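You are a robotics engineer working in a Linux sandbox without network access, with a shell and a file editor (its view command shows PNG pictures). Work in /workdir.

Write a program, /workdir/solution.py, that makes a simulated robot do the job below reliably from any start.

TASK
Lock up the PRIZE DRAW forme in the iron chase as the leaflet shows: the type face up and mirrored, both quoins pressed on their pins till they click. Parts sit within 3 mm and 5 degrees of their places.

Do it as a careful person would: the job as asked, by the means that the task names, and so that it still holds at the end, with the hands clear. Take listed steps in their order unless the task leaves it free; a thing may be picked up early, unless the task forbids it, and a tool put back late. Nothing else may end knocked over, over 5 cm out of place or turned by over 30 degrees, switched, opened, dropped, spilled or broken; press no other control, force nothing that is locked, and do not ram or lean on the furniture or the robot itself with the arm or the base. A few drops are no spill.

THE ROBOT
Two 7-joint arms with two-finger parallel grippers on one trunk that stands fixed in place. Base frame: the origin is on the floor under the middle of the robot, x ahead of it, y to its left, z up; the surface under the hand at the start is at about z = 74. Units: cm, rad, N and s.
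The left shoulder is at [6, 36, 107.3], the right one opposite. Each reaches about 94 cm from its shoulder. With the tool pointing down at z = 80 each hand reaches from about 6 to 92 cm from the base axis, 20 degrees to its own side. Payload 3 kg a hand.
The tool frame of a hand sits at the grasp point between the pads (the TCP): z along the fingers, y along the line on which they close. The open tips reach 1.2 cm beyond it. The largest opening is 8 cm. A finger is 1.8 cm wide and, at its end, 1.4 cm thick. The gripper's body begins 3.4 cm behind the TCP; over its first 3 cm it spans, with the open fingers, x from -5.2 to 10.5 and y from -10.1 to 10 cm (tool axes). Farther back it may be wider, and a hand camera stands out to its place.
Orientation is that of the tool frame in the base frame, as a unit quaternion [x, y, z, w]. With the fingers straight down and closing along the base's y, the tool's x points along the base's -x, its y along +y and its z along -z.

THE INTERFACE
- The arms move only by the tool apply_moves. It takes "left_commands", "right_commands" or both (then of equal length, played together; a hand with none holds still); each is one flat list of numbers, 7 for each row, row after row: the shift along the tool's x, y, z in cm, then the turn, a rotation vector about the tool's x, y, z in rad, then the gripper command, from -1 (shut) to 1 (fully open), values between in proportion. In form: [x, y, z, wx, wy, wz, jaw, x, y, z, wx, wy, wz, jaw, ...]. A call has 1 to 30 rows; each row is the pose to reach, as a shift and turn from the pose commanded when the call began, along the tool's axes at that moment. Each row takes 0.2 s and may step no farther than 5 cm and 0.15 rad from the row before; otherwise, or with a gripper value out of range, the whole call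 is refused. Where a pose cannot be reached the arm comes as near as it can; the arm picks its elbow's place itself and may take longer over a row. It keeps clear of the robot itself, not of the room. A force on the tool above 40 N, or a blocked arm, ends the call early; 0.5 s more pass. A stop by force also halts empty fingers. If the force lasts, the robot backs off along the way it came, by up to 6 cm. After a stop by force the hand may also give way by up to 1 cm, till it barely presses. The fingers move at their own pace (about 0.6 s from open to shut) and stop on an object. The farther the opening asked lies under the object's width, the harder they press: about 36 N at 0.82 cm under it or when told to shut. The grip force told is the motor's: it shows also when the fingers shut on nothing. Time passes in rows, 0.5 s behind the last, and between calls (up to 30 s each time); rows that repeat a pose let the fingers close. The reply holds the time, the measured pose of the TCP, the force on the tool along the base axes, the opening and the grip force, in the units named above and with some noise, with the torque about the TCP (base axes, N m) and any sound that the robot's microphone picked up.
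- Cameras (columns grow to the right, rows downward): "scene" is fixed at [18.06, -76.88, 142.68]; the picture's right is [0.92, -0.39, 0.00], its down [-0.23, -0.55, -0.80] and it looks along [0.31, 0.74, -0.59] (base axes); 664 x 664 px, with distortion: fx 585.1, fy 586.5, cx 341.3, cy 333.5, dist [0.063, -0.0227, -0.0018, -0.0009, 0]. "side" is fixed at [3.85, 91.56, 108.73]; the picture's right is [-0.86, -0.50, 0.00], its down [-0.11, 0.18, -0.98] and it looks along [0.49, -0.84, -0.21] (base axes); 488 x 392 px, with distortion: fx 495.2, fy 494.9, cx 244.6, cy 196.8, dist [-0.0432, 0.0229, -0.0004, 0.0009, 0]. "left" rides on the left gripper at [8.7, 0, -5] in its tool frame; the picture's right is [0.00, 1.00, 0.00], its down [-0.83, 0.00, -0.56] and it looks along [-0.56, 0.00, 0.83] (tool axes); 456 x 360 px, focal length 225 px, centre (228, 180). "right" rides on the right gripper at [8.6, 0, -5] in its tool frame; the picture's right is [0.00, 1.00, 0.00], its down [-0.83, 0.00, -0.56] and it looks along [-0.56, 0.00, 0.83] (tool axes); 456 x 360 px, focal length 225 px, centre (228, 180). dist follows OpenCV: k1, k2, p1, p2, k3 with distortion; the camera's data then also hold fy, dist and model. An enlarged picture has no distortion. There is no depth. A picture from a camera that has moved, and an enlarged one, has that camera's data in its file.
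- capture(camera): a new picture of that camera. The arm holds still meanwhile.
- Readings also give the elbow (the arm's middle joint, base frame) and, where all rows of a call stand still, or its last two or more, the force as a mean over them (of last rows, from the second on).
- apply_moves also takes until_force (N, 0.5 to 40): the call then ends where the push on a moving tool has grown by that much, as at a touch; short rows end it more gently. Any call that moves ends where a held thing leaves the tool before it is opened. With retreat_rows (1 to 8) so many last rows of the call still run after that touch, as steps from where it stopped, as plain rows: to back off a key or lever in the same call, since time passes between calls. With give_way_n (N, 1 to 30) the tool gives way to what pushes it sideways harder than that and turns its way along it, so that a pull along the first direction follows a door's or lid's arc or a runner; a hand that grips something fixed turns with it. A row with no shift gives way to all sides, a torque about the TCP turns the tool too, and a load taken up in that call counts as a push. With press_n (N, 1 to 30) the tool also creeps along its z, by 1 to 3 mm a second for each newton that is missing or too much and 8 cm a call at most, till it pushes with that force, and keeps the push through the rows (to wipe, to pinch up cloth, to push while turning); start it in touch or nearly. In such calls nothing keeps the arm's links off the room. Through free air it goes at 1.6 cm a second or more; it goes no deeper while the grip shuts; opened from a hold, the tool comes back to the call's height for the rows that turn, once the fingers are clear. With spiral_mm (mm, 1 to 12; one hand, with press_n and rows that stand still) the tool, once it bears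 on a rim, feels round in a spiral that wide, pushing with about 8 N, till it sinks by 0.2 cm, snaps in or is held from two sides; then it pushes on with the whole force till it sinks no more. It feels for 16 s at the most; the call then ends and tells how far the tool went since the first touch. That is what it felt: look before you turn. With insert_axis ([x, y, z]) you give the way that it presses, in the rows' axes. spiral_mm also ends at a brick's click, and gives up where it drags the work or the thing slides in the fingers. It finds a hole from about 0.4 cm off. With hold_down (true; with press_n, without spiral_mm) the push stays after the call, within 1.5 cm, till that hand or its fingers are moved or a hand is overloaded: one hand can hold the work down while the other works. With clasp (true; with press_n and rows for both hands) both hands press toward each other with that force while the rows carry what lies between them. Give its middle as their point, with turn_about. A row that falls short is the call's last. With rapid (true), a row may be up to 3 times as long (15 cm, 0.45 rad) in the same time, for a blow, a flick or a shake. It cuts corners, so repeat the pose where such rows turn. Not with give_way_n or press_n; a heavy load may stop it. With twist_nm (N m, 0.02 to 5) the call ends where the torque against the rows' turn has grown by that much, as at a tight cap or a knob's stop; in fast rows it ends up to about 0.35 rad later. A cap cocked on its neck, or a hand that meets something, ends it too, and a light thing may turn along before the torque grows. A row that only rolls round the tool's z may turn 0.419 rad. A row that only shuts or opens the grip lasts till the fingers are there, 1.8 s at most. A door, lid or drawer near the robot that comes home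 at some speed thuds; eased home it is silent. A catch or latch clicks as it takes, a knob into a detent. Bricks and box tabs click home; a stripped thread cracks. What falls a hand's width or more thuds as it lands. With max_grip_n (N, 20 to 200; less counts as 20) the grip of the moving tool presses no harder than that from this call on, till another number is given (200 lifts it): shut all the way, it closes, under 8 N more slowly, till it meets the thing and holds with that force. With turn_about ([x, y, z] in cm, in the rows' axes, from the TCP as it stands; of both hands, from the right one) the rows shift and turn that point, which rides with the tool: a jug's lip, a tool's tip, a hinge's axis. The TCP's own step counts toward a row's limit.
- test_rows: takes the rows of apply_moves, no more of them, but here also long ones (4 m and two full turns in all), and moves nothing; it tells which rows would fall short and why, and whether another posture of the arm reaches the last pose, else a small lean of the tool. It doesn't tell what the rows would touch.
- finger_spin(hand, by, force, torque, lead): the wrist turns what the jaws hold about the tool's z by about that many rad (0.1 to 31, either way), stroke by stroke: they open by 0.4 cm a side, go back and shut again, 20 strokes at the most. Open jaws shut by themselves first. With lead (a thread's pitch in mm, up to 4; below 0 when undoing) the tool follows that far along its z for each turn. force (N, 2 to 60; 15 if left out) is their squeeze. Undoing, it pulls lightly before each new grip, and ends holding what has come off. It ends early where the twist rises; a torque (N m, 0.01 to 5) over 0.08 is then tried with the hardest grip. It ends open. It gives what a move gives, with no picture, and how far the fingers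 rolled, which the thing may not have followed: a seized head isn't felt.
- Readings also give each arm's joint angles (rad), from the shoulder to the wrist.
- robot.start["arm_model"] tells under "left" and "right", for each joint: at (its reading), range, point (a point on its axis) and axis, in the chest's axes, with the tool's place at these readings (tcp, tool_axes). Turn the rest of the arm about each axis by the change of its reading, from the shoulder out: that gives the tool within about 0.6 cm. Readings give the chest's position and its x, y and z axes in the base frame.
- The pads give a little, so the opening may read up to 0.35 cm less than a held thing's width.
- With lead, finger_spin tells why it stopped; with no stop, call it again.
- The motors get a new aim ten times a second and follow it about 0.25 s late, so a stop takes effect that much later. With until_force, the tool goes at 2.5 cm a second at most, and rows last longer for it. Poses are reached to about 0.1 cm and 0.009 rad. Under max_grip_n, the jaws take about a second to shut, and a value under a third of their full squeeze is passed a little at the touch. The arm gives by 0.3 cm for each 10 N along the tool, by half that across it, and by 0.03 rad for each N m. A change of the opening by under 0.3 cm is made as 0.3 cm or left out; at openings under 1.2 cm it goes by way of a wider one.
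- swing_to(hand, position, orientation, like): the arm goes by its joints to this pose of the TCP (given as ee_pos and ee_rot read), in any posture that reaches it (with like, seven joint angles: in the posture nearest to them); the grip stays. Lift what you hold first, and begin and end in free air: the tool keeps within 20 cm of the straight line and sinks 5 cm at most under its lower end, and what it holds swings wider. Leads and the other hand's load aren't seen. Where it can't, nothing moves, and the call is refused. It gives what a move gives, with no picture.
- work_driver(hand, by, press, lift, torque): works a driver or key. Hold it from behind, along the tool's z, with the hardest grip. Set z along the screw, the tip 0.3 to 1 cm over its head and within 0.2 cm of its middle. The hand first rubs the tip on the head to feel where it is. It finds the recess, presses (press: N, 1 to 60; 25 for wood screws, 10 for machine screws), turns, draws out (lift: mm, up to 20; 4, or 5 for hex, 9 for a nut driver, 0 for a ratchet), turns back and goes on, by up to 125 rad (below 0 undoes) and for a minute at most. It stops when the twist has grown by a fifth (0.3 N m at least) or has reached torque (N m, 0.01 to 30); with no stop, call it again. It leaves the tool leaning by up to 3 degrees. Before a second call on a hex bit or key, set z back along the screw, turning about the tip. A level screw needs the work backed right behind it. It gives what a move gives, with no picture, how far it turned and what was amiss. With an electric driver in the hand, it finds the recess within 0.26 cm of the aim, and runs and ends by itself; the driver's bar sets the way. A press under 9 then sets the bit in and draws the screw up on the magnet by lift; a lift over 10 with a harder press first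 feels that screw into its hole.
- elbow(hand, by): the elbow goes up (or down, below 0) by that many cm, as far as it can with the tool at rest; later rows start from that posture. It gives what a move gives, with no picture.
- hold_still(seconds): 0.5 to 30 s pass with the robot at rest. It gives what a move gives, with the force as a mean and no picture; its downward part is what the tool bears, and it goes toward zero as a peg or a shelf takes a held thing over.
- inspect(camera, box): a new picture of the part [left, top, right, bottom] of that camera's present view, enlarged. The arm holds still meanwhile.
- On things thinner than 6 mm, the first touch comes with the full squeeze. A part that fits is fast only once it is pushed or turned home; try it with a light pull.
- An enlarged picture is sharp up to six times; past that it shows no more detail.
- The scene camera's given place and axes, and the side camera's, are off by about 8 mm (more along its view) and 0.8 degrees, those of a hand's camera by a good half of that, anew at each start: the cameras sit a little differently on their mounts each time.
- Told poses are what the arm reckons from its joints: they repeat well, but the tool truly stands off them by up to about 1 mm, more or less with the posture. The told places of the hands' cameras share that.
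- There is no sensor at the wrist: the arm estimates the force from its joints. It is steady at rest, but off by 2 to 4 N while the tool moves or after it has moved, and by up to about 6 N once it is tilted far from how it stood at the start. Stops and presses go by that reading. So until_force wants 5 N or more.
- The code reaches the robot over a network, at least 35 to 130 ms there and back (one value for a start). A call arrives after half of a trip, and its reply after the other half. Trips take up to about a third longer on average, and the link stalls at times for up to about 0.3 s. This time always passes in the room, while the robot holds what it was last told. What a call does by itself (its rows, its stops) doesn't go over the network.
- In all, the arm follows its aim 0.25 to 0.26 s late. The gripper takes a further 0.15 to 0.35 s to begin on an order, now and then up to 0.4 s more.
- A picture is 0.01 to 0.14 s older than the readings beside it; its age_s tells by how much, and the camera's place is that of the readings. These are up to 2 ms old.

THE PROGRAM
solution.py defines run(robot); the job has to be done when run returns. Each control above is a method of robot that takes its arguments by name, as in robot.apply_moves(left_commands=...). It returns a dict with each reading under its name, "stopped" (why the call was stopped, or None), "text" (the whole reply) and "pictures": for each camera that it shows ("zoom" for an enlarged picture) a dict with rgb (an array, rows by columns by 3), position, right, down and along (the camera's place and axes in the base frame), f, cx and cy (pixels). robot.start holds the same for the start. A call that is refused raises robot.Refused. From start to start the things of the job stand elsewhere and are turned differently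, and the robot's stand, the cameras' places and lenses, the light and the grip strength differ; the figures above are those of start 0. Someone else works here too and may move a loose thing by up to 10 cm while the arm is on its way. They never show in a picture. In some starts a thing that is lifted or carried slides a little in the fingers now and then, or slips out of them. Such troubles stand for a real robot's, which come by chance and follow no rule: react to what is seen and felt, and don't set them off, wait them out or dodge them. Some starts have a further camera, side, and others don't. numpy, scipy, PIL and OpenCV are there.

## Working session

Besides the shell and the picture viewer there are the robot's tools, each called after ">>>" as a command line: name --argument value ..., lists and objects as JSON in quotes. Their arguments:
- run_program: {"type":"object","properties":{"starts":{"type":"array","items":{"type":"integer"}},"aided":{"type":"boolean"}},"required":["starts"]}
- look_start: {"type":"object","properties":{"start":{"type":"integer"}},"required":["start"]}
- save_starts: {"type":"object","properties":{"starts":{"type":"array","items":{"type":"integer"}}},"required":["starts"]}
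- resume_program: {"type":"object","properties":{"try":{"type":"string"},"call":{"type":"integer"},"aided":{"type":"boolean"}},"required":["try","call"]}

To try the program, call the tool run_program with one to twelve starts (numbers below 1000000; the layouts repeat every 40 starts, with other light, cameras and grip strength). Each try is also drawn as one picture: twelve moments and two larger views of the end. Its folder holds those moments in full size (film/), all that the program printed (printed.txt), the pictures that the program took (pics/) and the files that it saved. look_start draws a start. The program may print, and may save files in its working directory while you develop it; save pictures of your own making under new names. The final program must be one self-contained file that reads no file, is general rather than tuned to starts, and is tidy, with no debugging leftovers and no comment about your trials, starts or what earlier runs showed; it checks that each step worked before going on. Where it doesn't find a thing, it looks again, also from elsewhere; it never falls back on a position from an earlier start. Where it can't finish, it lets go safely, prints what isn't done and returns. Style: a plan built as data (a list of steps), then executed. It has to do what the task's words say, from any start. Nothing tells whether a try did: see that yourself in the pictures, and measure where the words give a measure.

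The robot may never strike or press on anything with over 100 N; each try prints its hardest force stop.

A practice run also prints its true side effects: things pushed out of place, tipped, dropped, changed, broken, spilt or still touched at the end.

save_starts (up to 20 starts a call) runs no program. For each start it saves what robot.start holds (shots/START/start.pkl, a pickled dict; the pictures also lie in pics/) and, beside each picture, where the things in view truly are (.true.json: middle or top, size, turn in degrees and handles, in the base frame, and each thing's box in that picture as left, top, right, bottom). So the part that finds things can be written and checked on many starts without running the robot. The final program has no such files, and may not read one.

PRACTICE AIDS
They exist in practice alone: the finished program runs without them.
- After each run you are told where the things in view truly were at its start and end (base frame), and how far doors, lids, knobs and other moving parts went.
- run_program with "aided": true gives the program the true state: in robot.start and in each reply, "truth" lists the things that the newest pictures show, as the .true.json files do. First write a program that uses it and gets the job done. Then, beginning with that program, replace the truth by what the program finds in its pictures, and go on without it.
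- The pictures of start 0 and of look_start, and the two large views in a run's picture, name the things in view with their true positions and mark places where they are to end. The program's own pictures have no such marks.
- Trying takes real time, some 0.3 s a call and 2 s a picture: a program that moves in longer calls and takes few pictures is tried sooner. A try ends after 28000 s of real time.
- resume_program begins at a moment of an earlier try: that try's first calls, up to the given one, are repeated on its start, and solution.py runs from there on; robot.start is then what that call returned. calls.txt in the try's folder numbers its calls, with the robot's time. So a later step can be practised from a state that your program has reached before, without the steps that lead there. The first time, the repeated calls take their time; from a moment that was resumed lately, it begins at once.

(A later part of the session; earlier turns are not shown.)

```bash
cd /workdir && ls && cat build.py && wc -l src/*.py && cat src/p1_model.py
```

```text
base.py
bench.pkl
build.py
cal.pkl
cal0.npy
collect1.py
dbg.py
dv.py
fake.py
fitchase.py
glyphs.py
lib.py
mont.py
pics
runs
shots
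show.py
solution.py
src
st.py
start0
t1.py
t_bench.py
t_cal.py
t_det.py
t_size.py
v
x1.py
x2.py
import glob,sys
src=''.join(open(f).read() for f in sorted(glob.glob('src/p*.py')))
open('lib.py','w').write(src)
if sys.argv[1:]==['final']:
    open('solution.py','w').write(''.join(l for l in src.splitlines(True) if '# DEBUG' not in l))
elif sys.argv[1:]:
    open('solution.py','w').write(src+''.join(open(f).read() for f in sys.argv[1:]))
  336 src/p1_model.py
  292 src/p2_vision.py
  154 src/p3_bench.py
  122 src/p4_hand.py
  122 src/p5_look.py
 1026 total
"""Lock up the PRIZE DRAW forme in the chase.

The leaflet's steps are the list PLAN. Every thing is a box model that is fitted to the hand cameras' pictures.
Poses are 4 x 4 matrices, lengths are in cm and angles in rad.
"""
import functools
import itertools
import math
import operator
from collections import Counter
from dataclasses import dataclass

import cv2
import numpy as np
from scipy.optimize import least_squares
from scipy.spatial.transform import Rotation

X, Y, Z = np.eye(3)
PI = math.pi
FIRST = operator.itemgetter(0)


# ---------------------------------------------------------------- geometry

def shift(offset):
    pose = np.eye(4)
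    pose[:3, 3] = offset
    return pose


def turn(vector):
    pose = np.eye(4)
    pose[:3, :3] = cv2.Rodrigues(np.array(vector, float))[0]
    return pose


def inverse(pose):
    return np.linalg.inv(pose)


def carry(pose, points):
    return np.asarray(points) @ pose[:3, :3].T + pose[:3, 3]


def where(pose):
    return pose[:3, 3].copy()


def moved_to(pose, place):
    return shift(np.asarray(place) - where(pose)) @ pose


def turned(pose, vector, about=None):
    """The pose turned by a rotation vector of the base frame, about a point or about itself."""
    about = where(pose) if about is None else about
    return shift(about) @ turn(vector) @ shift(-about) @ pose


def turn_between(start, end):
    return Rotation.from_matrix(end[:3, :3] @ start[:3, :3].T).as_rotvec()


def length(vector):
    return float(np.linalg.norm(vector))


def unit(vectors):
    return vectors / (np.linalg.norm(vectors, axis=-1, keepdims=True) + 1e-12)


def heading(vector):
    return math.atan2(vector[1], vector[0])


def bearing(angle):
    return np.array([math.cos(angle), math.sin(angle), 0.0])


def wrap(angle):
    return (angle + PI) % (2 * PI) - PI


def ramp(value, zero, one):
    return np.clip((value - zero) / (one - zero), 0, 1)


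def upper_axis(pose):
    """The direction, in the base frame, of the box's face that looks upward most."""
    axis = int(np.argmax(abs(pose[2, :3])))
    return pose[:3, axis] * np.sign(pose[2, axis])


def slope(pose):
    return math.acos(min(1.0, upper_axis(pose)[2]))


def levelled(pose):
    return turned(pose, unit(np.cross(upper_axis(pose), Z)) * slope(pose))


CORNERS = np.array(list(itertools.product((-1, 1), repeat=3)), float)


@dataclass(eq=False)
class Box:
    pose: np.ndarray
    half: np.ndarray

    def distance(self, points):
        """How far the points lie outside the box; below zero inside."""
        out = abs((points - self.pose[:3, 3]) @ self.pose[:3, :3]) - self.half
        return np.linalg.norm(np.maximum(out, 0), axis=-1) + np.minimum(out.max(-1), 0)

    def span(self, points, rays):
        """Where the lines points + t * rays enter and leave the box, as values of t."""
        start = (points - self.pose[:3, 3]) @ self.pose[:3, :3]
        way = rays @ self.pose[:3, :3] + 1e-9
        low, high = (-self.half - start) / way, (self.half - start) / way
        return np.minimum(low, high).max(-1), np.maximum(low, high).min(-1)

    def hides(self, points, eye):
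        enter, leave = self.span(points, eye - points)
        return (enter < leave) & (leave > 0) & (enter < 1)

    def top(self, points):
        """The height of the box over or under each point."""
        enter, leave = self.span(points, Z)
        return np.where(enter < leave, points[..., 2] + leave, -np.inf)

    def grown(self, by):
        return Box(self.pose, self.half + by)


def block(frame, low, high):
    """The box between two opposite corners, given in a frame."""
    low, high = np.array(low, float), np.array(high, float)
    return Box(frame @ shift((low + high) / 2), abs(high - low) / 2)


def skin(half, step):
    """Points all over a box's surface."""
    grid = np.stack(np.meshgrid(*[np.linspace(-h, h, math.ceil(2 * h / step) + 1) for h in half]), -1).reshape(-1, 3)
    return grid[(abs(grid) > half - 1e-6).any(1)]


# ---------------------------------------------------------------- what the things look like

class Shape:
    """A box with marks on its top, as points on its edges and faces that can be looked for in a picture."""

    MASK_CELL = 0.02

    def __init__(self, size, stuff, marks=(), ink=None, relief=0.0, twins=()):
        self.half = np.array(size, float) / 2
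        self.radius = length(self.half)
        self.stuff, self.ink, self.relief = stuff, ink, relief
        self.twins = [np.eye(4)] + [turn(PI * axis) for axis in twins]
        self.is_bar = max(size) > 8
        self.skin = skin(self.half, max(0.45, self.radius / 20))
        self.mask = np.zeros((400, 400), np.uint8)
        self.edges, self.spots = np.zeros((0, 15)), np.zeros((0, 8))
        self.add_box(-self.half, self.half - relief * Z)
        self.add_marks([np.reshape(loop, (-1, 2)) / 100 for loop in marks])
        self.add_faces()

    def marked(self, points, mask=None):
        cell = np.clip(np.rint(points[..., :2] / self.MASK_CELL).astype(int) + 200, 0, 399)
        return (self.mask if mask is None else mask)[cell[..., 1], cell[..., 0]] > 0

    def add_edge(self, start, end, first, second, lighter=0, group=None, stress=1.0):
        """Rows of: point, direction, the normals of the two faces that meet there, 'lighter', weight, group.

        'lighter' is 1 or -1 where the picture gets lighter or darker along the second normal, else 0.
        """
        size = length(end - start)
        count = int(np.clip(round(size / 0.55), 1, 16))
        weight = min(size, 2.5 * (size / 2.5) ** 0.3)
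        rows = [np.r_[start + (end - start) * (k + 0.5) / count, unit(end - start), first, second, lighter,
                      stress * weight / count, group or len(self.edges)] for k in range(count)]
        self.edges = np.vstack([self.edges, rows])

    def add_box(self, low, high):
        middle, half = (low + high) / 2, (high - low) / 2
        for (along, one, two), a, b in itertools.product(((X, Y, Z), (Y, Z, X), (Z, X, Y)), (-1, 1), (-1, 1)):
            centre = middle + (a * one + b * two) * half
            self.add_edge(centre - along * half, centre + along * half, a * one, b * two)

    def add_marks(self, loops):
        if loops:
            cv2.fillPoly(self.mask, [np.rint(loop / self.MASK_CELL + 200).astype(np.int32) for loop in loops], 1)
        for loop in loops:
            loop = np.c_[loop, np.full(len(loop), self.half[2])]
            sides, group = list(zip(loop, np.roll(loop, -1, 0))), len(self.edges)
            stress = max(1.0, 5 / sum(length(end - start) for start, end in sides))
            for start, end in sides:
                out = unit(np.cross(end - start, Z))
                out = -out if self.marked((start + end) / 2 + 0.05 * out) else out
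                self.add_edge(start, end, Z, out, 1, group, stress)

    def add_faces(self):
        """Rows of: point, normal, is inked, area."""
        margin = np.ones((9, 9), np.uint8)
        inside, around = cv2.erode(self.mask, margin), cv2.dilate(self.mask, margin)
        for axis, side in itertools.product(range(3), (-1, 1)):
            is_face = axis == 2 and side == 1 and self.ink is not None
            counts = np.clip(np.rint(2 * self.half / (0.42 if is_face else 0.9)), 2, 12).astype(int)
            counts[axis] = 1
            lines = [((np.arange(n) + 0.5) / n * 2 - 1) * (h - 0.1) for n, h in zip(counts, self.half)]
            points = np.stack(np.meshgrid(*lines), -1).reshape(-1, 3)
            points[:, axis] = side * self.half[axis]
            area = 4 * self.half.prod() / self.half[axis] / len(points)
            if is_face:
                points = points[self.marked(points, inside) == self.marked(points, around)]
            rows = [np.r_[point, side * np.eye(3)[axis], is_face and self.marked(point), area] for point in points]
            self.spots = np.vstack([self.spots, rows])

    @functools.cache
    def attitudes(self, ups):
        """All ways to lie with one of these directions of the shape upward."""
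        ups = {max(tuple(np.rint(twin[:3, :3] @ up)) for twin in self.twins) for up in ups}
        leans = [turn(Rotation.align_vectors([Z], [unit(np.array(up))])[0].as_rotvec()) for up in sorted(ups)]
        angles = np.linspace(0, 2 * PI, 4 * math.ceil(3 * self.radius), endpoint=False)
        return np.array([turn(angle * Z) @ lean for lean in leans for angle in angles])

    def edge_weights(self, eye):
        """How much each edge point counts from an eye (or several) in the shape's frame."""
        points, is_mark = self.edges[:, :3], self.edges[:, 12] > 0
        rays = unit(eye[..., None, :] - points)
        first, second = (rays * self.edges[:, 6:9]).sum(-1), (rays * self.edges[:, 9:12]).sum(-1)
        seen = ramp(np.maximum(first, second), 0.15, 0.8) ** 1.5
        if self.relief:
            rise = (self.half[2] - points[:, 2]) / np.maximum(rays[..., 2], 0.01)
            seen = seen * ~self.marked(points + rays * rise[..., None])
        return np.where(is_mark, ramp(first, 0.15, 0.55), seen) * self.edges[:, 13]

    def spot_weights(self, eye):
        facing = (unit(eye[..., None, :] - self.spots[:, :3]) * self.spots[:, 3:6]).sum(-1)
        return np.where(facing > 0.15, facing, 0) * self.spots[:, 7]


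class ChaseShape(Shape):
    """The chase: a floor and four walls. Its origin is the middle of the floor's top; y points to the head."""

    def __init__(self):
        super().__init__(2 * OUTER + WALL_HEIGHT * Z, 'iron', ink='dark')
        self.edges, self.spots = self.edges[:0], self.spots[:0]
        for (along, out), side in itertools.product(((X, Y), (Y, X)), (-1, 1)):
            out = side * out
            for half, height, normal, lighter in ((OUTER, WALL_HEIGHT, out, 0), (INNER, WALL_HEIGHT, -out, -1),
                                                  (INNER, 0, -out, 1)):
                centre = out * half + height * Z
                self.add_edge(centre - along * half, centre, Z, normal, lighter)
                self.add_edge(centre, centre + along * half, Z, normal, lighter)
            wall = [np.r_[(out + k * along) * INNER + WALL_HEIGHT / 2 * Z, -out, 1, 1] for k in np.arange(-0.9, 1, 0.2)]
            self.spots = np.vstack([self.spots, wall])

    def solids(self, pose):
        walls = [block(pose, side * out * INNER - along * OUTER, (side * out + along) * OUTER + WALL_HEIGHT * Z)
                 for (along, out), side in itertools.product(((X, Y), (Y, X)), (-1, 1))]
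        return walls + [block(pose, -OUTER - FLOOR_THICKNESS * Z, OUTER)]

    def edge_weights(self, eye):
        """The upper edges of the dark inner faces count most."""
        facing = (unit(eye[..., None, :] - self.edges[:, :3]) * self.edges[:, 9:12]).sum(-1)
        lighter = self.edges[:, 12]
        return np.where(lighter == 0, 0.15, (facing > 0.1) * np.where(lighter < 0, 1, 0.4)) * self.edges[:, 13]


class Pattern(Shape):
    """Borders between two stuffs, each as (start, end, normal, way out of the first stuff), and their mirror image."""

    def __init__(self, size, stuff, beside, borders, mirror, margin, lighter=0):
        super().__init__(size, stuff, ink=beside)
        self.edges, self.spots = self.edges[:0], self.spots[:0]
        for start, end, normal, out in np.vstack([borders, np.array(borders) * (1 - 2 * mirror)]):
            ends = np.linspace(start, end, int(np.clip(1.5 * length(end - start) / margin, 2, 10)))
            for one, other in zip(ends, ends[1:]):
                self.add_edge(one, other, normal, out, lighter)
                rows = [np.r_[(one + other) / 2 + side * margin * out, normal, side > 0, 1] for side in (-1, 1)]
                self.spots = np.vstack([self.spots, rows if beside else rows[:1]])

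    def edge_weights(self, eye):
        return self.edges[:, 13] * np.ones_like(eye[..., :1])


INNER = np.array([11.96, 8.34, 0])
OUTER = INNER + [1.32, 1.32, 0]
WALL_HEIGHT, FLOOR_THICKNESS, STONE_THICKNESS = 1.5, 0.4, 1.2
BODY, TYPE_HEIGHT, SPACE_HEIGHT, RELIEF = 5.06, 2.33, 1.6, 0.22
QUOIN_WIDTH, QUOIN_HEIGHT = 1.62, 2.2

# Block width, then the outlines of the mirrored face as x, y, x, y, ... in tenths of a millimetre.
LETTERS = {
    'P': (3.1, [136, 235, -35, 235, -80, 222, -110, 197, -130, 155, -138, 90, -122, 2, -90, -35, -40, -50, 27, -50,
                27, -235, 136, -235], [26, 149, -8, 147, -25, 125, -25, 62, -10, 40, 26, 37]),
    'R': (3.3, [145, 235, -50, 235, -101, 222, -132, 190, -146, 125, -139, 56, -120, 26, -93, 12, -121, -5, -136, -42,
                -136, -235, -19, -235, -19, -40, -5, -22, 26, -22, 26, -235, 145, -235],
          [25, 148, -15, 147, -29, 125, -28, 85, -12, 63, 25, 62]),
    'I': (1.8, [70, 235, -70, 235, -70, -235, 70, -235]),
    'Z': (2.9, [-124, 235, -124, 149, 7, -151, -119, -151, -119, -235, 125, -235, 125, -149, -6, 151, 110, 151,
                110, 235]),
    'E': (2.7, [-105, 235, -105, 148, 5, 148, 5, 51, -101, 51, -101, -33, 5, -33, 5, -146, -113, -146, -113, -235,
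                115, -235, 115, 235]),
    'D': (3.5, [156, 235, -30, 235, -85, 227, -122, 206, -146, 172, -156, 122, -156, -122, -146, -172, -122, -206,
                -85, -227, -30, -235, 156, -235], [29, 155, -12, 154, -32, 130, -32, -130, -12, -154, 29, -155]),
    'A': (3.7, [-105, 235, -165, -235, -49, -235, -38, -160, 36, -160, 47, -235, 165, -235, 105, 235],
          [0, 160, 27, -82, -29, -82]),
    'W': (5.0, [-230, 235, -167, -235, -31, -235, 0, -15, 29, -235, 167, -235, 230, 235, 119, 235, 86, -55, 52, 235,
                -53, 235, -86, -55, -119, 235]),
}
STAR = [(79 if k % 2 else 184) * bearing(PI / 2 + k * PI / 5)[:2] for k in range(10)]
HOLE = [39 * bearing(k * PI / 5)[:2] for k in range(10)]
GROOVES = np.array([[(x, side * y) for x, y in ((-1, 49), (1, 49), (1, 59), (-1, 59))] for side in (-1, 1)])

SHAPES = {name: Shape((width, BODY, TYPE_HEIGHT), 'maple', loops, 'black', RELIEF, [Z] if name == 'I' else [])
          for name, (width, *loops) in LETTERS.items()}
SHAPES.update({
    'star': Shape((4.0, BODY, TYPE_HEIGHT), 'maple', [STAR], 'red', RELIEF),
    'quad': Shape((2.3, BODY, SPACE_HEIGHT), 'metal', twins=(X, Y, Z)),
    'long bar': Shape((23.9, 1.69, SPACE_HEIGHT), 'brown', twins=(X, Y, Z)),
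    'short bar': Shape((2.11, 11.39, SPACE_HEIGHT), 'red', twins=(X, Y, Z)),
    'reglet': Shape((17.8, 1.27, SPACE_HEIGHT), 'maple', twins=(X, Y, Z)),
    'long quoin': Shape((5.0, QUOIN_WIDTH, QUOIN_HEIGHT), 'brass', [HOLE, *GROOVES * [235, 1]], twins=[Z]),
    'short quoin': Shape((QUOIN_WIDTH, 3.65, QUOIN_HEIGHT), 'brass', [HOLE, *np.flip(GROOVES * [167, 1])], twins=[Z]),
})
CHASE = ChaseShape()
STONE = Pattern((78.0, 30.86, 0.1), 'iron', 'brown', mirror=X, margin=1.0, borders=[
    ((0, -15.43, 0), (39, -15.43, 0), Z, -Y), ((39, -15.43, 0), (39, 15.43, 0), Z, X),
    ((39, 15.43, 0), (0, 15.43, 0), Z, Y)])
LEAFLET = Pattern((42.2, 20.0, 0.1), 'paper', 'brown', mirror=X, margin=0.6, lighter=-1, borders=[
    ((0, 0, 0), (21.1, 0, 0), Z, -Y), ((21.1, 0, 0), (21.1, 6, 0), Z, X)])
LEAFLET_SLOPE, LEAFLET_HEIGHT = 1.09, 32.0
# The black pads of the open fingers as the hand's own camera sees them, in the tool's frame.
PADS = Pattern((2, 10, 2), 'black', None, mirror=Y, margin=0.2, lighter=1, borders=[
    ((0.87, 4.875, -0.45), (0.87, 4.875, 0.8), X, Y), ((-0.6, 4.71, -0.58), (0.65, 4.71, -0.58), -Z, Y),
    ((0.72, 4.15, 1.08), (0.72, 4.75, 1.08), X, Z), ((-0.83, 4.15, -0.52), (-0.83, 4.6, -0.52), -Z, -X)])
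```

```bash
cd /workdir && cat src/p2_vision.py
```

```text
# ---------------------------------------------------------------- pictures

def band(value, zero, low, high, end):
    return np.minimum(ramp(value, zero, low), ramp(value, end, high))


# How well a pixel suits a stuff, from its log brightness and its log ratios red / green and green / blue.
STUFFS = {
    'maple': lambda light, red, yellow: (ramp(yellow, 0.09, 0.18) * ramp(red, 0.02, 0.07)
                                         * band(yellow - red + 0.2 * light, -0.03, 0.05, 0.38, 0.6)),
    'brass': lambda light, red, yellow: np.maximum(ramp(yellow - red, 0.12, 0.3), 0.8 * ramp(light, 0.55, 0.75)),
    'brown': lambda light, red, yellow: band(red, 0.06, 0.11, 0.3, 0.4) * ramp(yellow - red + 0.2 * light, 0.17, 0.09),
    'red': lambda light, red, yellow: ramp(red - 0.5 * yellow, 0.17, 0.3),
    'metal': lambda light, red, yellow: ramp(red + yellow, 0.25, 0.14) * (0.6 + 0.4 * ramp(abs(light), 0.1, 0.25)),
    'iron': lambda light, red, yellow: ramp(red + yellow, 0.2, 0.1),
    'paper': lambda light, red, yellow: ramp(red, 0.12, 0.07) * ramp(light, 0.0, 0.25),
    'black': lambda light, red, yellow: ramp(red + yellow, 0.34, 0.22),
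    'dark': lambda light, red, yellow: ramp(light, 0, -0.4),
}


def tones(rgb):
    """Log brightness and the log ratios red / green and green / blue."""
    return np.log(rgb + 10) @ np.float32([[1 / 3, 1, 0], [1 / 3, -1, 1], [1 / 3, 0, -1]])


def finger_solids(tool, opening):
    """Each finger as its tip, its sloping shank and its root."""
    gap = opening / 2
    return [block(tool, (-wide, side * (gap + inner), low), (wide, side * (gap + outer), high))
            for side in (-1, 1) for wide, inner, outer, low, high in
            ((0.9, 0, 1.38, -0.7, 1.2), (1.0, 0.7, 2.0, -1.7, -0.7), (1.05, 1.1, 2.65, -3.4, -1.7))]


def camera_pose(picture):
    axes = np.array([picture['right'], picture['down'], picture['along']], float).T
    return shift(picture['position']) @ turn(Rotation.from_matrix(axes).as_rotvec())


class View:
    """A picture of a hand camera. 'told' is the camera's told pose, 'mount' the correction to it."""

    BINS = 8

    def __init__(self, picture, tool, opening, mount, tint):
        self.told = camera_pose(picture)
        self.focal = picture['f']
        self.centre = np.array([picture['cx'], picture['cy']]) - 0.5
        self.tool = tool
        self.fingers = [box.grown(0.08) for box in finger_solids(tool, opening)]
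        self.image = cv2.GaussianBlur(picture['rgb'].astype(np.float32), (0, 0), 0.6)
        self.size = np.array(self.image.shape[1::-1])
        self.adjust(mount, tint)

    def adjust(self, mount, tint):
        self.pose = self.told @ mount
        self.eye = where(self.pose)
        lit = tones(self.image[::6, ::6])
        self.grey = np.median(lit[lit[..., 0] > np.percentile(lit[..., 0], 65) - 0.45], 0)
        if tint is not None:
            self.grey[1:] = tint
        self.cache = {}

    def project(self, points):
        local = (points - self.eye) @ self.pose[:3, :3]
        return local[..., :2] / np.maximum(local[..., 2:], 0.5) * self.focal + self.centre

    def pixel_size(self, point):
        return max((point - self.eye) @ self.pose[:3, 2], 3.0) / self.focal

    def shows(self, points, screens=()):
        pixels = self.project(points)
        seen = ((pixels > 2) & (pixels < self.size - 3)).all(-1)
        for box in itertools.chain(self.fingers, screens):
            seen &= ~box.hides(points, self.eye)
        return seen

    def sample(self, pixels, image=None, outside=None):
        border = cv2.BORDER_REPLICATE if outside is None else cv2.BORDER_CONSTANT
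        return cv2.remap(self.image if image is None else image, pixels.astype(np.float32), None, cv2.INTER_LINEAR,
                         borderMode=border, borderValue=outside or 0)

    def suits(self, name, rgb):
        return STUFFS[name](*np.moveaxis(tones(rgb) - self.grey, -1, 0)).astype(np.float32)

    def stuff(self, name):
        if name not in self.cache:
            self.cache[name] = self.suits(name, self.image)
        return self.cache[name]

    def merit(self, point):
        """How good a look the view gives at the surroundings of a point."""
        seen = self.shows(point + 2.5 * np.array([0 * X, X, -X, Y, -Y]))
        return seen[0] * seen.mean() ** 3 / self.pixel_size(point)

    def hints_at(self, stuff, point):
        """Is there some of the stuff near the point, and some edge?"""
        line = np.arange(-2.0, 2.1, 0.2)
        pixels = self.project(point + line[:, None, None] * X + line[None, :, None] * Y)
        edges = max(self.sample(pixels, edges).mean() for edges in self.edge_maps(2))
        return self.sample(pixels, self.stuff(stuff)).mean() > 0.08 and edges > 0.03

    def edge_maps(self, spread):
        """For each direction, how near each pixel is to an edge that runs across it."""
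        if 'edges' not in self.cache:
            smooth = cv2.GaussianBlur(tones(self.image), (0, 0), 0.7)
            down, right = np.gradient(smooth, axis=(0, 1))
            cosine, sine = (right ** 2 - down ** 2).sum(2), 2 * (right * down).sum(2)
            size = np.hypot(cosine, sine) ** 0.5
            size = ramp(size, 0.012, 0.05) * (size > 0.8 * cv2.dilate(size, np.ones((3, 3))))
            angle = np.arctan2(sine, cosine)
            self.cache['edges'] = [size * ramp(np.cos(angle - 2 * PI * k / self.BINS), 0.45, 0.85)
                                   for k in range(self.BINS)]
        if spread not in self.cache:
            disc = cv2.getStructuringElement(cv2.MORPH_ELLIPSE, (2 * spread + 1,) * 2)
            self.cache[spread] = [cv2.GaussianBlur(cv2.dilate(edges, disc), (0, 0), 0.6 * spread)
                                  for edges in self.cache['edges']]
        return self.cache[spread]


def shared_out(weights):
    return weights / (weights.sum(-1, keepdims=True) + 1e-9)


def search(shape, view, centre, turns, reach, cell=0.3, count=3):
    """Slide the shape, in each of the turns, over a level square about the centre. Gives the best (score, pose)."""
    steps, extent = math.ceil(reach / cell), math.ceil((shape.radius + 3) / cell)
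    line = np.arange(-steps - extent, steps + extent + 1) * cell
    pixels = view.project(centre + line[:, None, None] * X + line[None, :, None] * Y)
    maps = view.edge_maps(max(1, round(0.5 * cell / view.pixel_size(centre))))
    maps = maps + [view.stuff(shape.stuff), view.stuff(shape.ink or shape.stuff)]
    maps = np.stack([view.sample(pixels, image, outside=0.25) for image in maps])
    windows = np.lib.stride_tricks.sliding_window_view(maps, (2 * steps + 1,) * 2, axis=(1, 2))

    axes = np.array(turns)[:, :3, :3]
    eye = view.eye - centre
    points = np.vstack([shape.edges[:, :3], shape.spots[:, :3]]) @ axes.transpose(0, 2, 1)
    on_edges = points[:, :len(shape.edges)] + centre
    run = view.project(on_edges + 0.1 * shape.edges[:, 3:6] @ axes.transpose(0, 2, 1)) - view.project(on_edges)
    bins = np.rint(np.arctan2(run[..., 0], -run[..., 1]) / PI * View.BINS).astype(int) % View.BINS
    layers = np.hstack([bins, np.tile(View.BINS + shape.spots[:, 6].astype(int), (len(turns), 1))])
    weights = np.hstack([0.6 * shared_out(shape.edge_weights(eye @ axes)),
                         0.4 * shared_out(shape.spot_weights(eye @ axes))]).astype(np.float32)
    level = eye + (points - eye) * (eye[2] / np.maximum(eye[2] - points[..., 2:], 1))
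    cells = np.clip(np.rint(level[..., :2] / cell).astype(int) + extent, 0, 2 * extent)
    found = []
    for pose, layer, at, weight in zip(turns, layers, cells, weights):
        used = np.flatnonzero(weight)
        scores = weight[used] @ windows[layer[used], at[used, 0], at[used, 1]].reshape(len(used), -1)
        found.append((float(scores.max()), pose, divmod(int(scores.argmax()), 2 * steps + 1)))
    found.sort(key=lambda item: -item[0])
    return [(score, moved_to(pose, centre + cell * ((row - steps) * X + (column - steps) * Y)))
            for score, pose, (row, column) in found[:count]]


class Outline:
    """The edge points of a shape that one view shows. The shape stands at 'offset' from the poses that are given."""

    def __init__(self, shape, pose, view, screens=(), offset=np.eye(4)):
        pose = pose @ offset
        weights = shape.edge_weights(carry(inverse(pose), view.eye))
        used = np.flatnonzero(weights > 0)
        used = used[view.shows(carry(pose, shape.edges[used, :3]), screens)]
        self.shape, self.view, self.screens, self.offset = shape, view, screens, offset
        self.edges, self.weights = shape.edges[used], weights[used]
        self.share = self.weights.sum() / weights.sum()
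        self.pixel = view.pixel_size(carry(pose, self.edges[:, :3]).mean(0) if len(used) else where(pose))

    def match(self, pose, slack):
        """For each point: its place, the way across its edge, how far off the edge is seen, and how clearly."""
        pose = pose @ self.offset
        view, axes = self.view, pose[:3, :3].T
        slack = max(slack, 0.7 * self.pixel)
        points, along = carry(pose, self.edges[:, :3]), self.edges[:, 3:6] @ axes
        lighter = self.edges[:, 12:13]
        is_mark = lighter != 0
        across = unit(np.cross(along, points - view.eye))
        across *= np.sign((across * ((self.edges[:, 9:12] + self.edges[:, 6:9] * ~is_mark) @ axes)).sum(1))[:, None]
        step = 0.6 * self.pixel
        count = math.ceil(2.2 * slack / step) + 4
        offsets = np.arange(-count, count + 1) * step
        pixels = view.project(points)
        out, run = [(view.project(points + 0.01 * way) - pixels)[:, None] * 100 for way in (across, along)]
        lines = pixels[:, None] + out * offsets[:, None]
        profile = sum(view.sample(lines + run * side) for side in (-0.12, -0.04, 0.04, 0.12)) / 4
        change = profile[:, 5:-1] - profile[:, 1:-5]
        size = np.where(is_mark, np.maximum(lighter * (change @ [0.8, 0.6, -0.4]), 0),
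                        np.sqrt(change.mean(2) ** 2 + 4 * change.var(2)))
        contrast = size / (profile[:, 3:-3].mean(2) + 10)
        clear = ramp(contrast, 0.02, 0.09) * (0.7 + 0.3 * ramp(contrast, 0.09, 0.35))
        clear *= np.where(is_mark, 1, 0.4 + 0.6 * view.suits(self.shape.stuff, profile[:, :-6]))
        peaks = (size[:, 1:-1] >= size[:, :-2]) & (size[:, 1:-1] > size[:, 2:])
        offsets = offsets[4:-4]
        clear = clear[:, 1:-1] * peaks
        best = (clear * np.exp(-0.5 * (offsets / slack) ** 2)).argmax(1)
        rows = np.arange(len(best))
        before, at, after = (size[rows, best + k] for k in range(3))
        finer = np.clip(0.5 * (before - after) / np.minimum(before - 2 * at + after, -1e-6), -0.5, 0.5)
        return points, across, offsets[best] + finer * step, clear[rows, best]

    def score(self, pose):
        """From 0 to 1: how much of the shape's edges and colours the picture bears out."""
        _, _, off, clear = self.match(pose, 0.05)
        borne = self.weights * clear * np.exp(-0.5 * (off / max(0.06, 0.9 * self.pixel)) ** 2)
        borne, asked = (np.bincount(self.edges[:, 14].astype(int), each) for each in (borne, self.weights))
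        edges = np.exp(shared_out(asked) @ np.log(0.05 + 0.95 * borne / (asked + 1e-9)))
        shape, view, pose = self.shape, self.view, pose @ self.offset
        points, inked = carry(pose, shape.spots[:, :3]), shape.spots[:, 6] > 0
        weights = shape.spot_weights(carry(inverse(pose), view.eye)) * view.shows(points, self.screens)
        colours = view.sample(view.project(points)[None])[0]
        suits = np.where(inked, view.suits(shape.ink or shape.stuff, colours), view.suits(shape.stuff, colours))
        return float(edges * (0.15 + 0.85 * shared_out(weights) @ suits))


FREE = (1.0, 1.0, 0.5, 0.3, 0.3, 0.3)
LEVEL = (1.0, 1.0, 0.03, 1e-4, 1e-4, 0.3)
FINE = (0.3, 0.2, 0.12, 0.06)
COARSE = (0.7, 0.5, *FINE)


def fit(shape, pose, views, freedom=FREE, screens=(), slacks=FINE, frame=np.eye(4), riders=()):
    """Draw the pose to the pictures' edges; gives (score, pose).

    'freedom' is how far it may shift and turn on the frame's axes. Riders are parts that move with the shape.
    """
    members = [(shape, np.eye(4))] + [(part.shape, inverse(pose) @ part.pose) for part in riders]
    first, outlines = pose, []
    axes = np.kron(np.eye(2), frame[:3, :3])
    stiffness = axes @ np.diag(np.power(freedom, -2.0)) @ axes.T
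    for number, slack in enumerate(slacks):
        if number in (0, len(slacks) - 1):
            outlines = [Outline(member, pose, view, screens, offset) for view in views for member, offset in members]
            outlines = [outline for outline in outlines if len(outline.edges) > 5]
            if not outlines:
                return 0.0, pose
        points, across, off, clear = map(np.concatenate, zip(*[each.match(pose, slack) for each in outlines]))
        noise = np.concatenate([np.full(len(each.edges), math.hypot(0.4 * each.pixel, 0.015)) for each in outlines])
        trust = clear * np.concatenate([each.weights for each in outlines]) / (noise ** 2 + (0.3 * slack) ** 2)
        slopes = np.hstack([across, np.cross(points - where(pose), across)])
        strayed = np.r_[where(pose) - where(first), turn_between(first, pose)]
        step = np.zeros(6)
        for scale in (1.5, 0.7, 0.35, 0.25):
            weighted = slopes.T * (trust / (1 + (off - slopes @ step) ** 2 / ((scale * slack) ** 2 + noise ** 2)) ** 2)
            step = np.linalg.solve(weighted @ slopes + stiffness, weighted @ off - stiffness @ strayed)
        pose = shift(step[:3]) @ turned(pose, step[3:])
    shares = np.array([outline.share for outline in outlines])
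    worth = shared_out(shares / [outline.pixel + 0.03 for outline in outlines])
    return float(worth @ [outline.score(pose) for outline in outlines] * ramp(shares.sum(), 0.05, 0.35)), pose


def find(shape, views, centre, turns, reach, freedom=LEVEL):
    """The best (score, pose) of a large thing that stands within reach of the centre."""
    return max((fit(shape, pose, views, freedom, slacks=COARSE)
                for view in views for _, pose in search(shape, view, centre, turns, reach, 0.45)), key=FIRST)


def find_mount(pad_views, chase_views, chase):
    """How a camera sits: its place comes from the hand's own pads, its turn from the chase seen from all sides.

    Gives the correction to its told pose, the chase's pose and whether the views agree.
    """
    guesses = []
    for view, start in itertools.product(pad_views, itertools.product((-0.5, 0, 0.5), (-0.5, 0, 0.5), (-1, 0, 1))):
        view.fingers = []
        score, pose = fit(PADS, shift(view.pose[:3, :3] @ start) @ view.tool, [view], (1, 1, 1, 0.005, 0.005, 0.005))
        guesses.append((score, inverse(view.told) @ view.tool @ inverse(pose) @ view.pose))
    mount, sightings = max(guesses, key=FIRST)[1], []
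    for view in pad_views + chase_views:
        view.adjust(mount, None)
        shape, pose, slacks = (PADS, view.tool, FINE[2:]) if view in pad_views else (CHASE, chase, (1, 1, *COARSE))
        score, pose = fit(shape, pose, [view], (1, 1, 1, 0.02, 0.02, 0.02), slacks=slacks)
        if score > LIKELY:
            outline = Outline(shape, pose, view)
            points, across, off, clear = outline.match(pose, 0.05)
            normals = unit(np.cross(outline.edges[:, 3:6] @ pose[:3, :3].T, points + across * off[:, None] - view.eye))
            weights = np.sqrt(clear * shared_out(outline.weights)) * (400 if shape is PADS else 200)
            sightings.append((view, outline.edges[:, :3], normals @ view.pose[:3, :3] * weights[:, None]))

    def unpack(values):
        return shift(values[:3]) @ turn(values[3:6]), shift(values[6:9]) @ turned(chase, values[9] * Z)

    def misfit(values):
        mount, pose = unpack(values)
        parts = [(carry(inverse(view.told @ mount) @ (view.tool if view in pad_views else pose), points)
                  * normals).sum(1) for view, points, normals in sightings]
        return np.concatenate(parts + [values[:6] / [0.35, 0.35, 0.7, 0.008, 0.008, 0.008]])

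    result = least_squares(misfit, np.r_[where(mount), np.zeros(7)], loss='soft_l1', x_scale='jac')
    agree = np.median(abs(result.fun)) < 0.8 and sum(view in chase_views for view, _, _ in sightings) > 1
    return *unpack(result.x), agree
```

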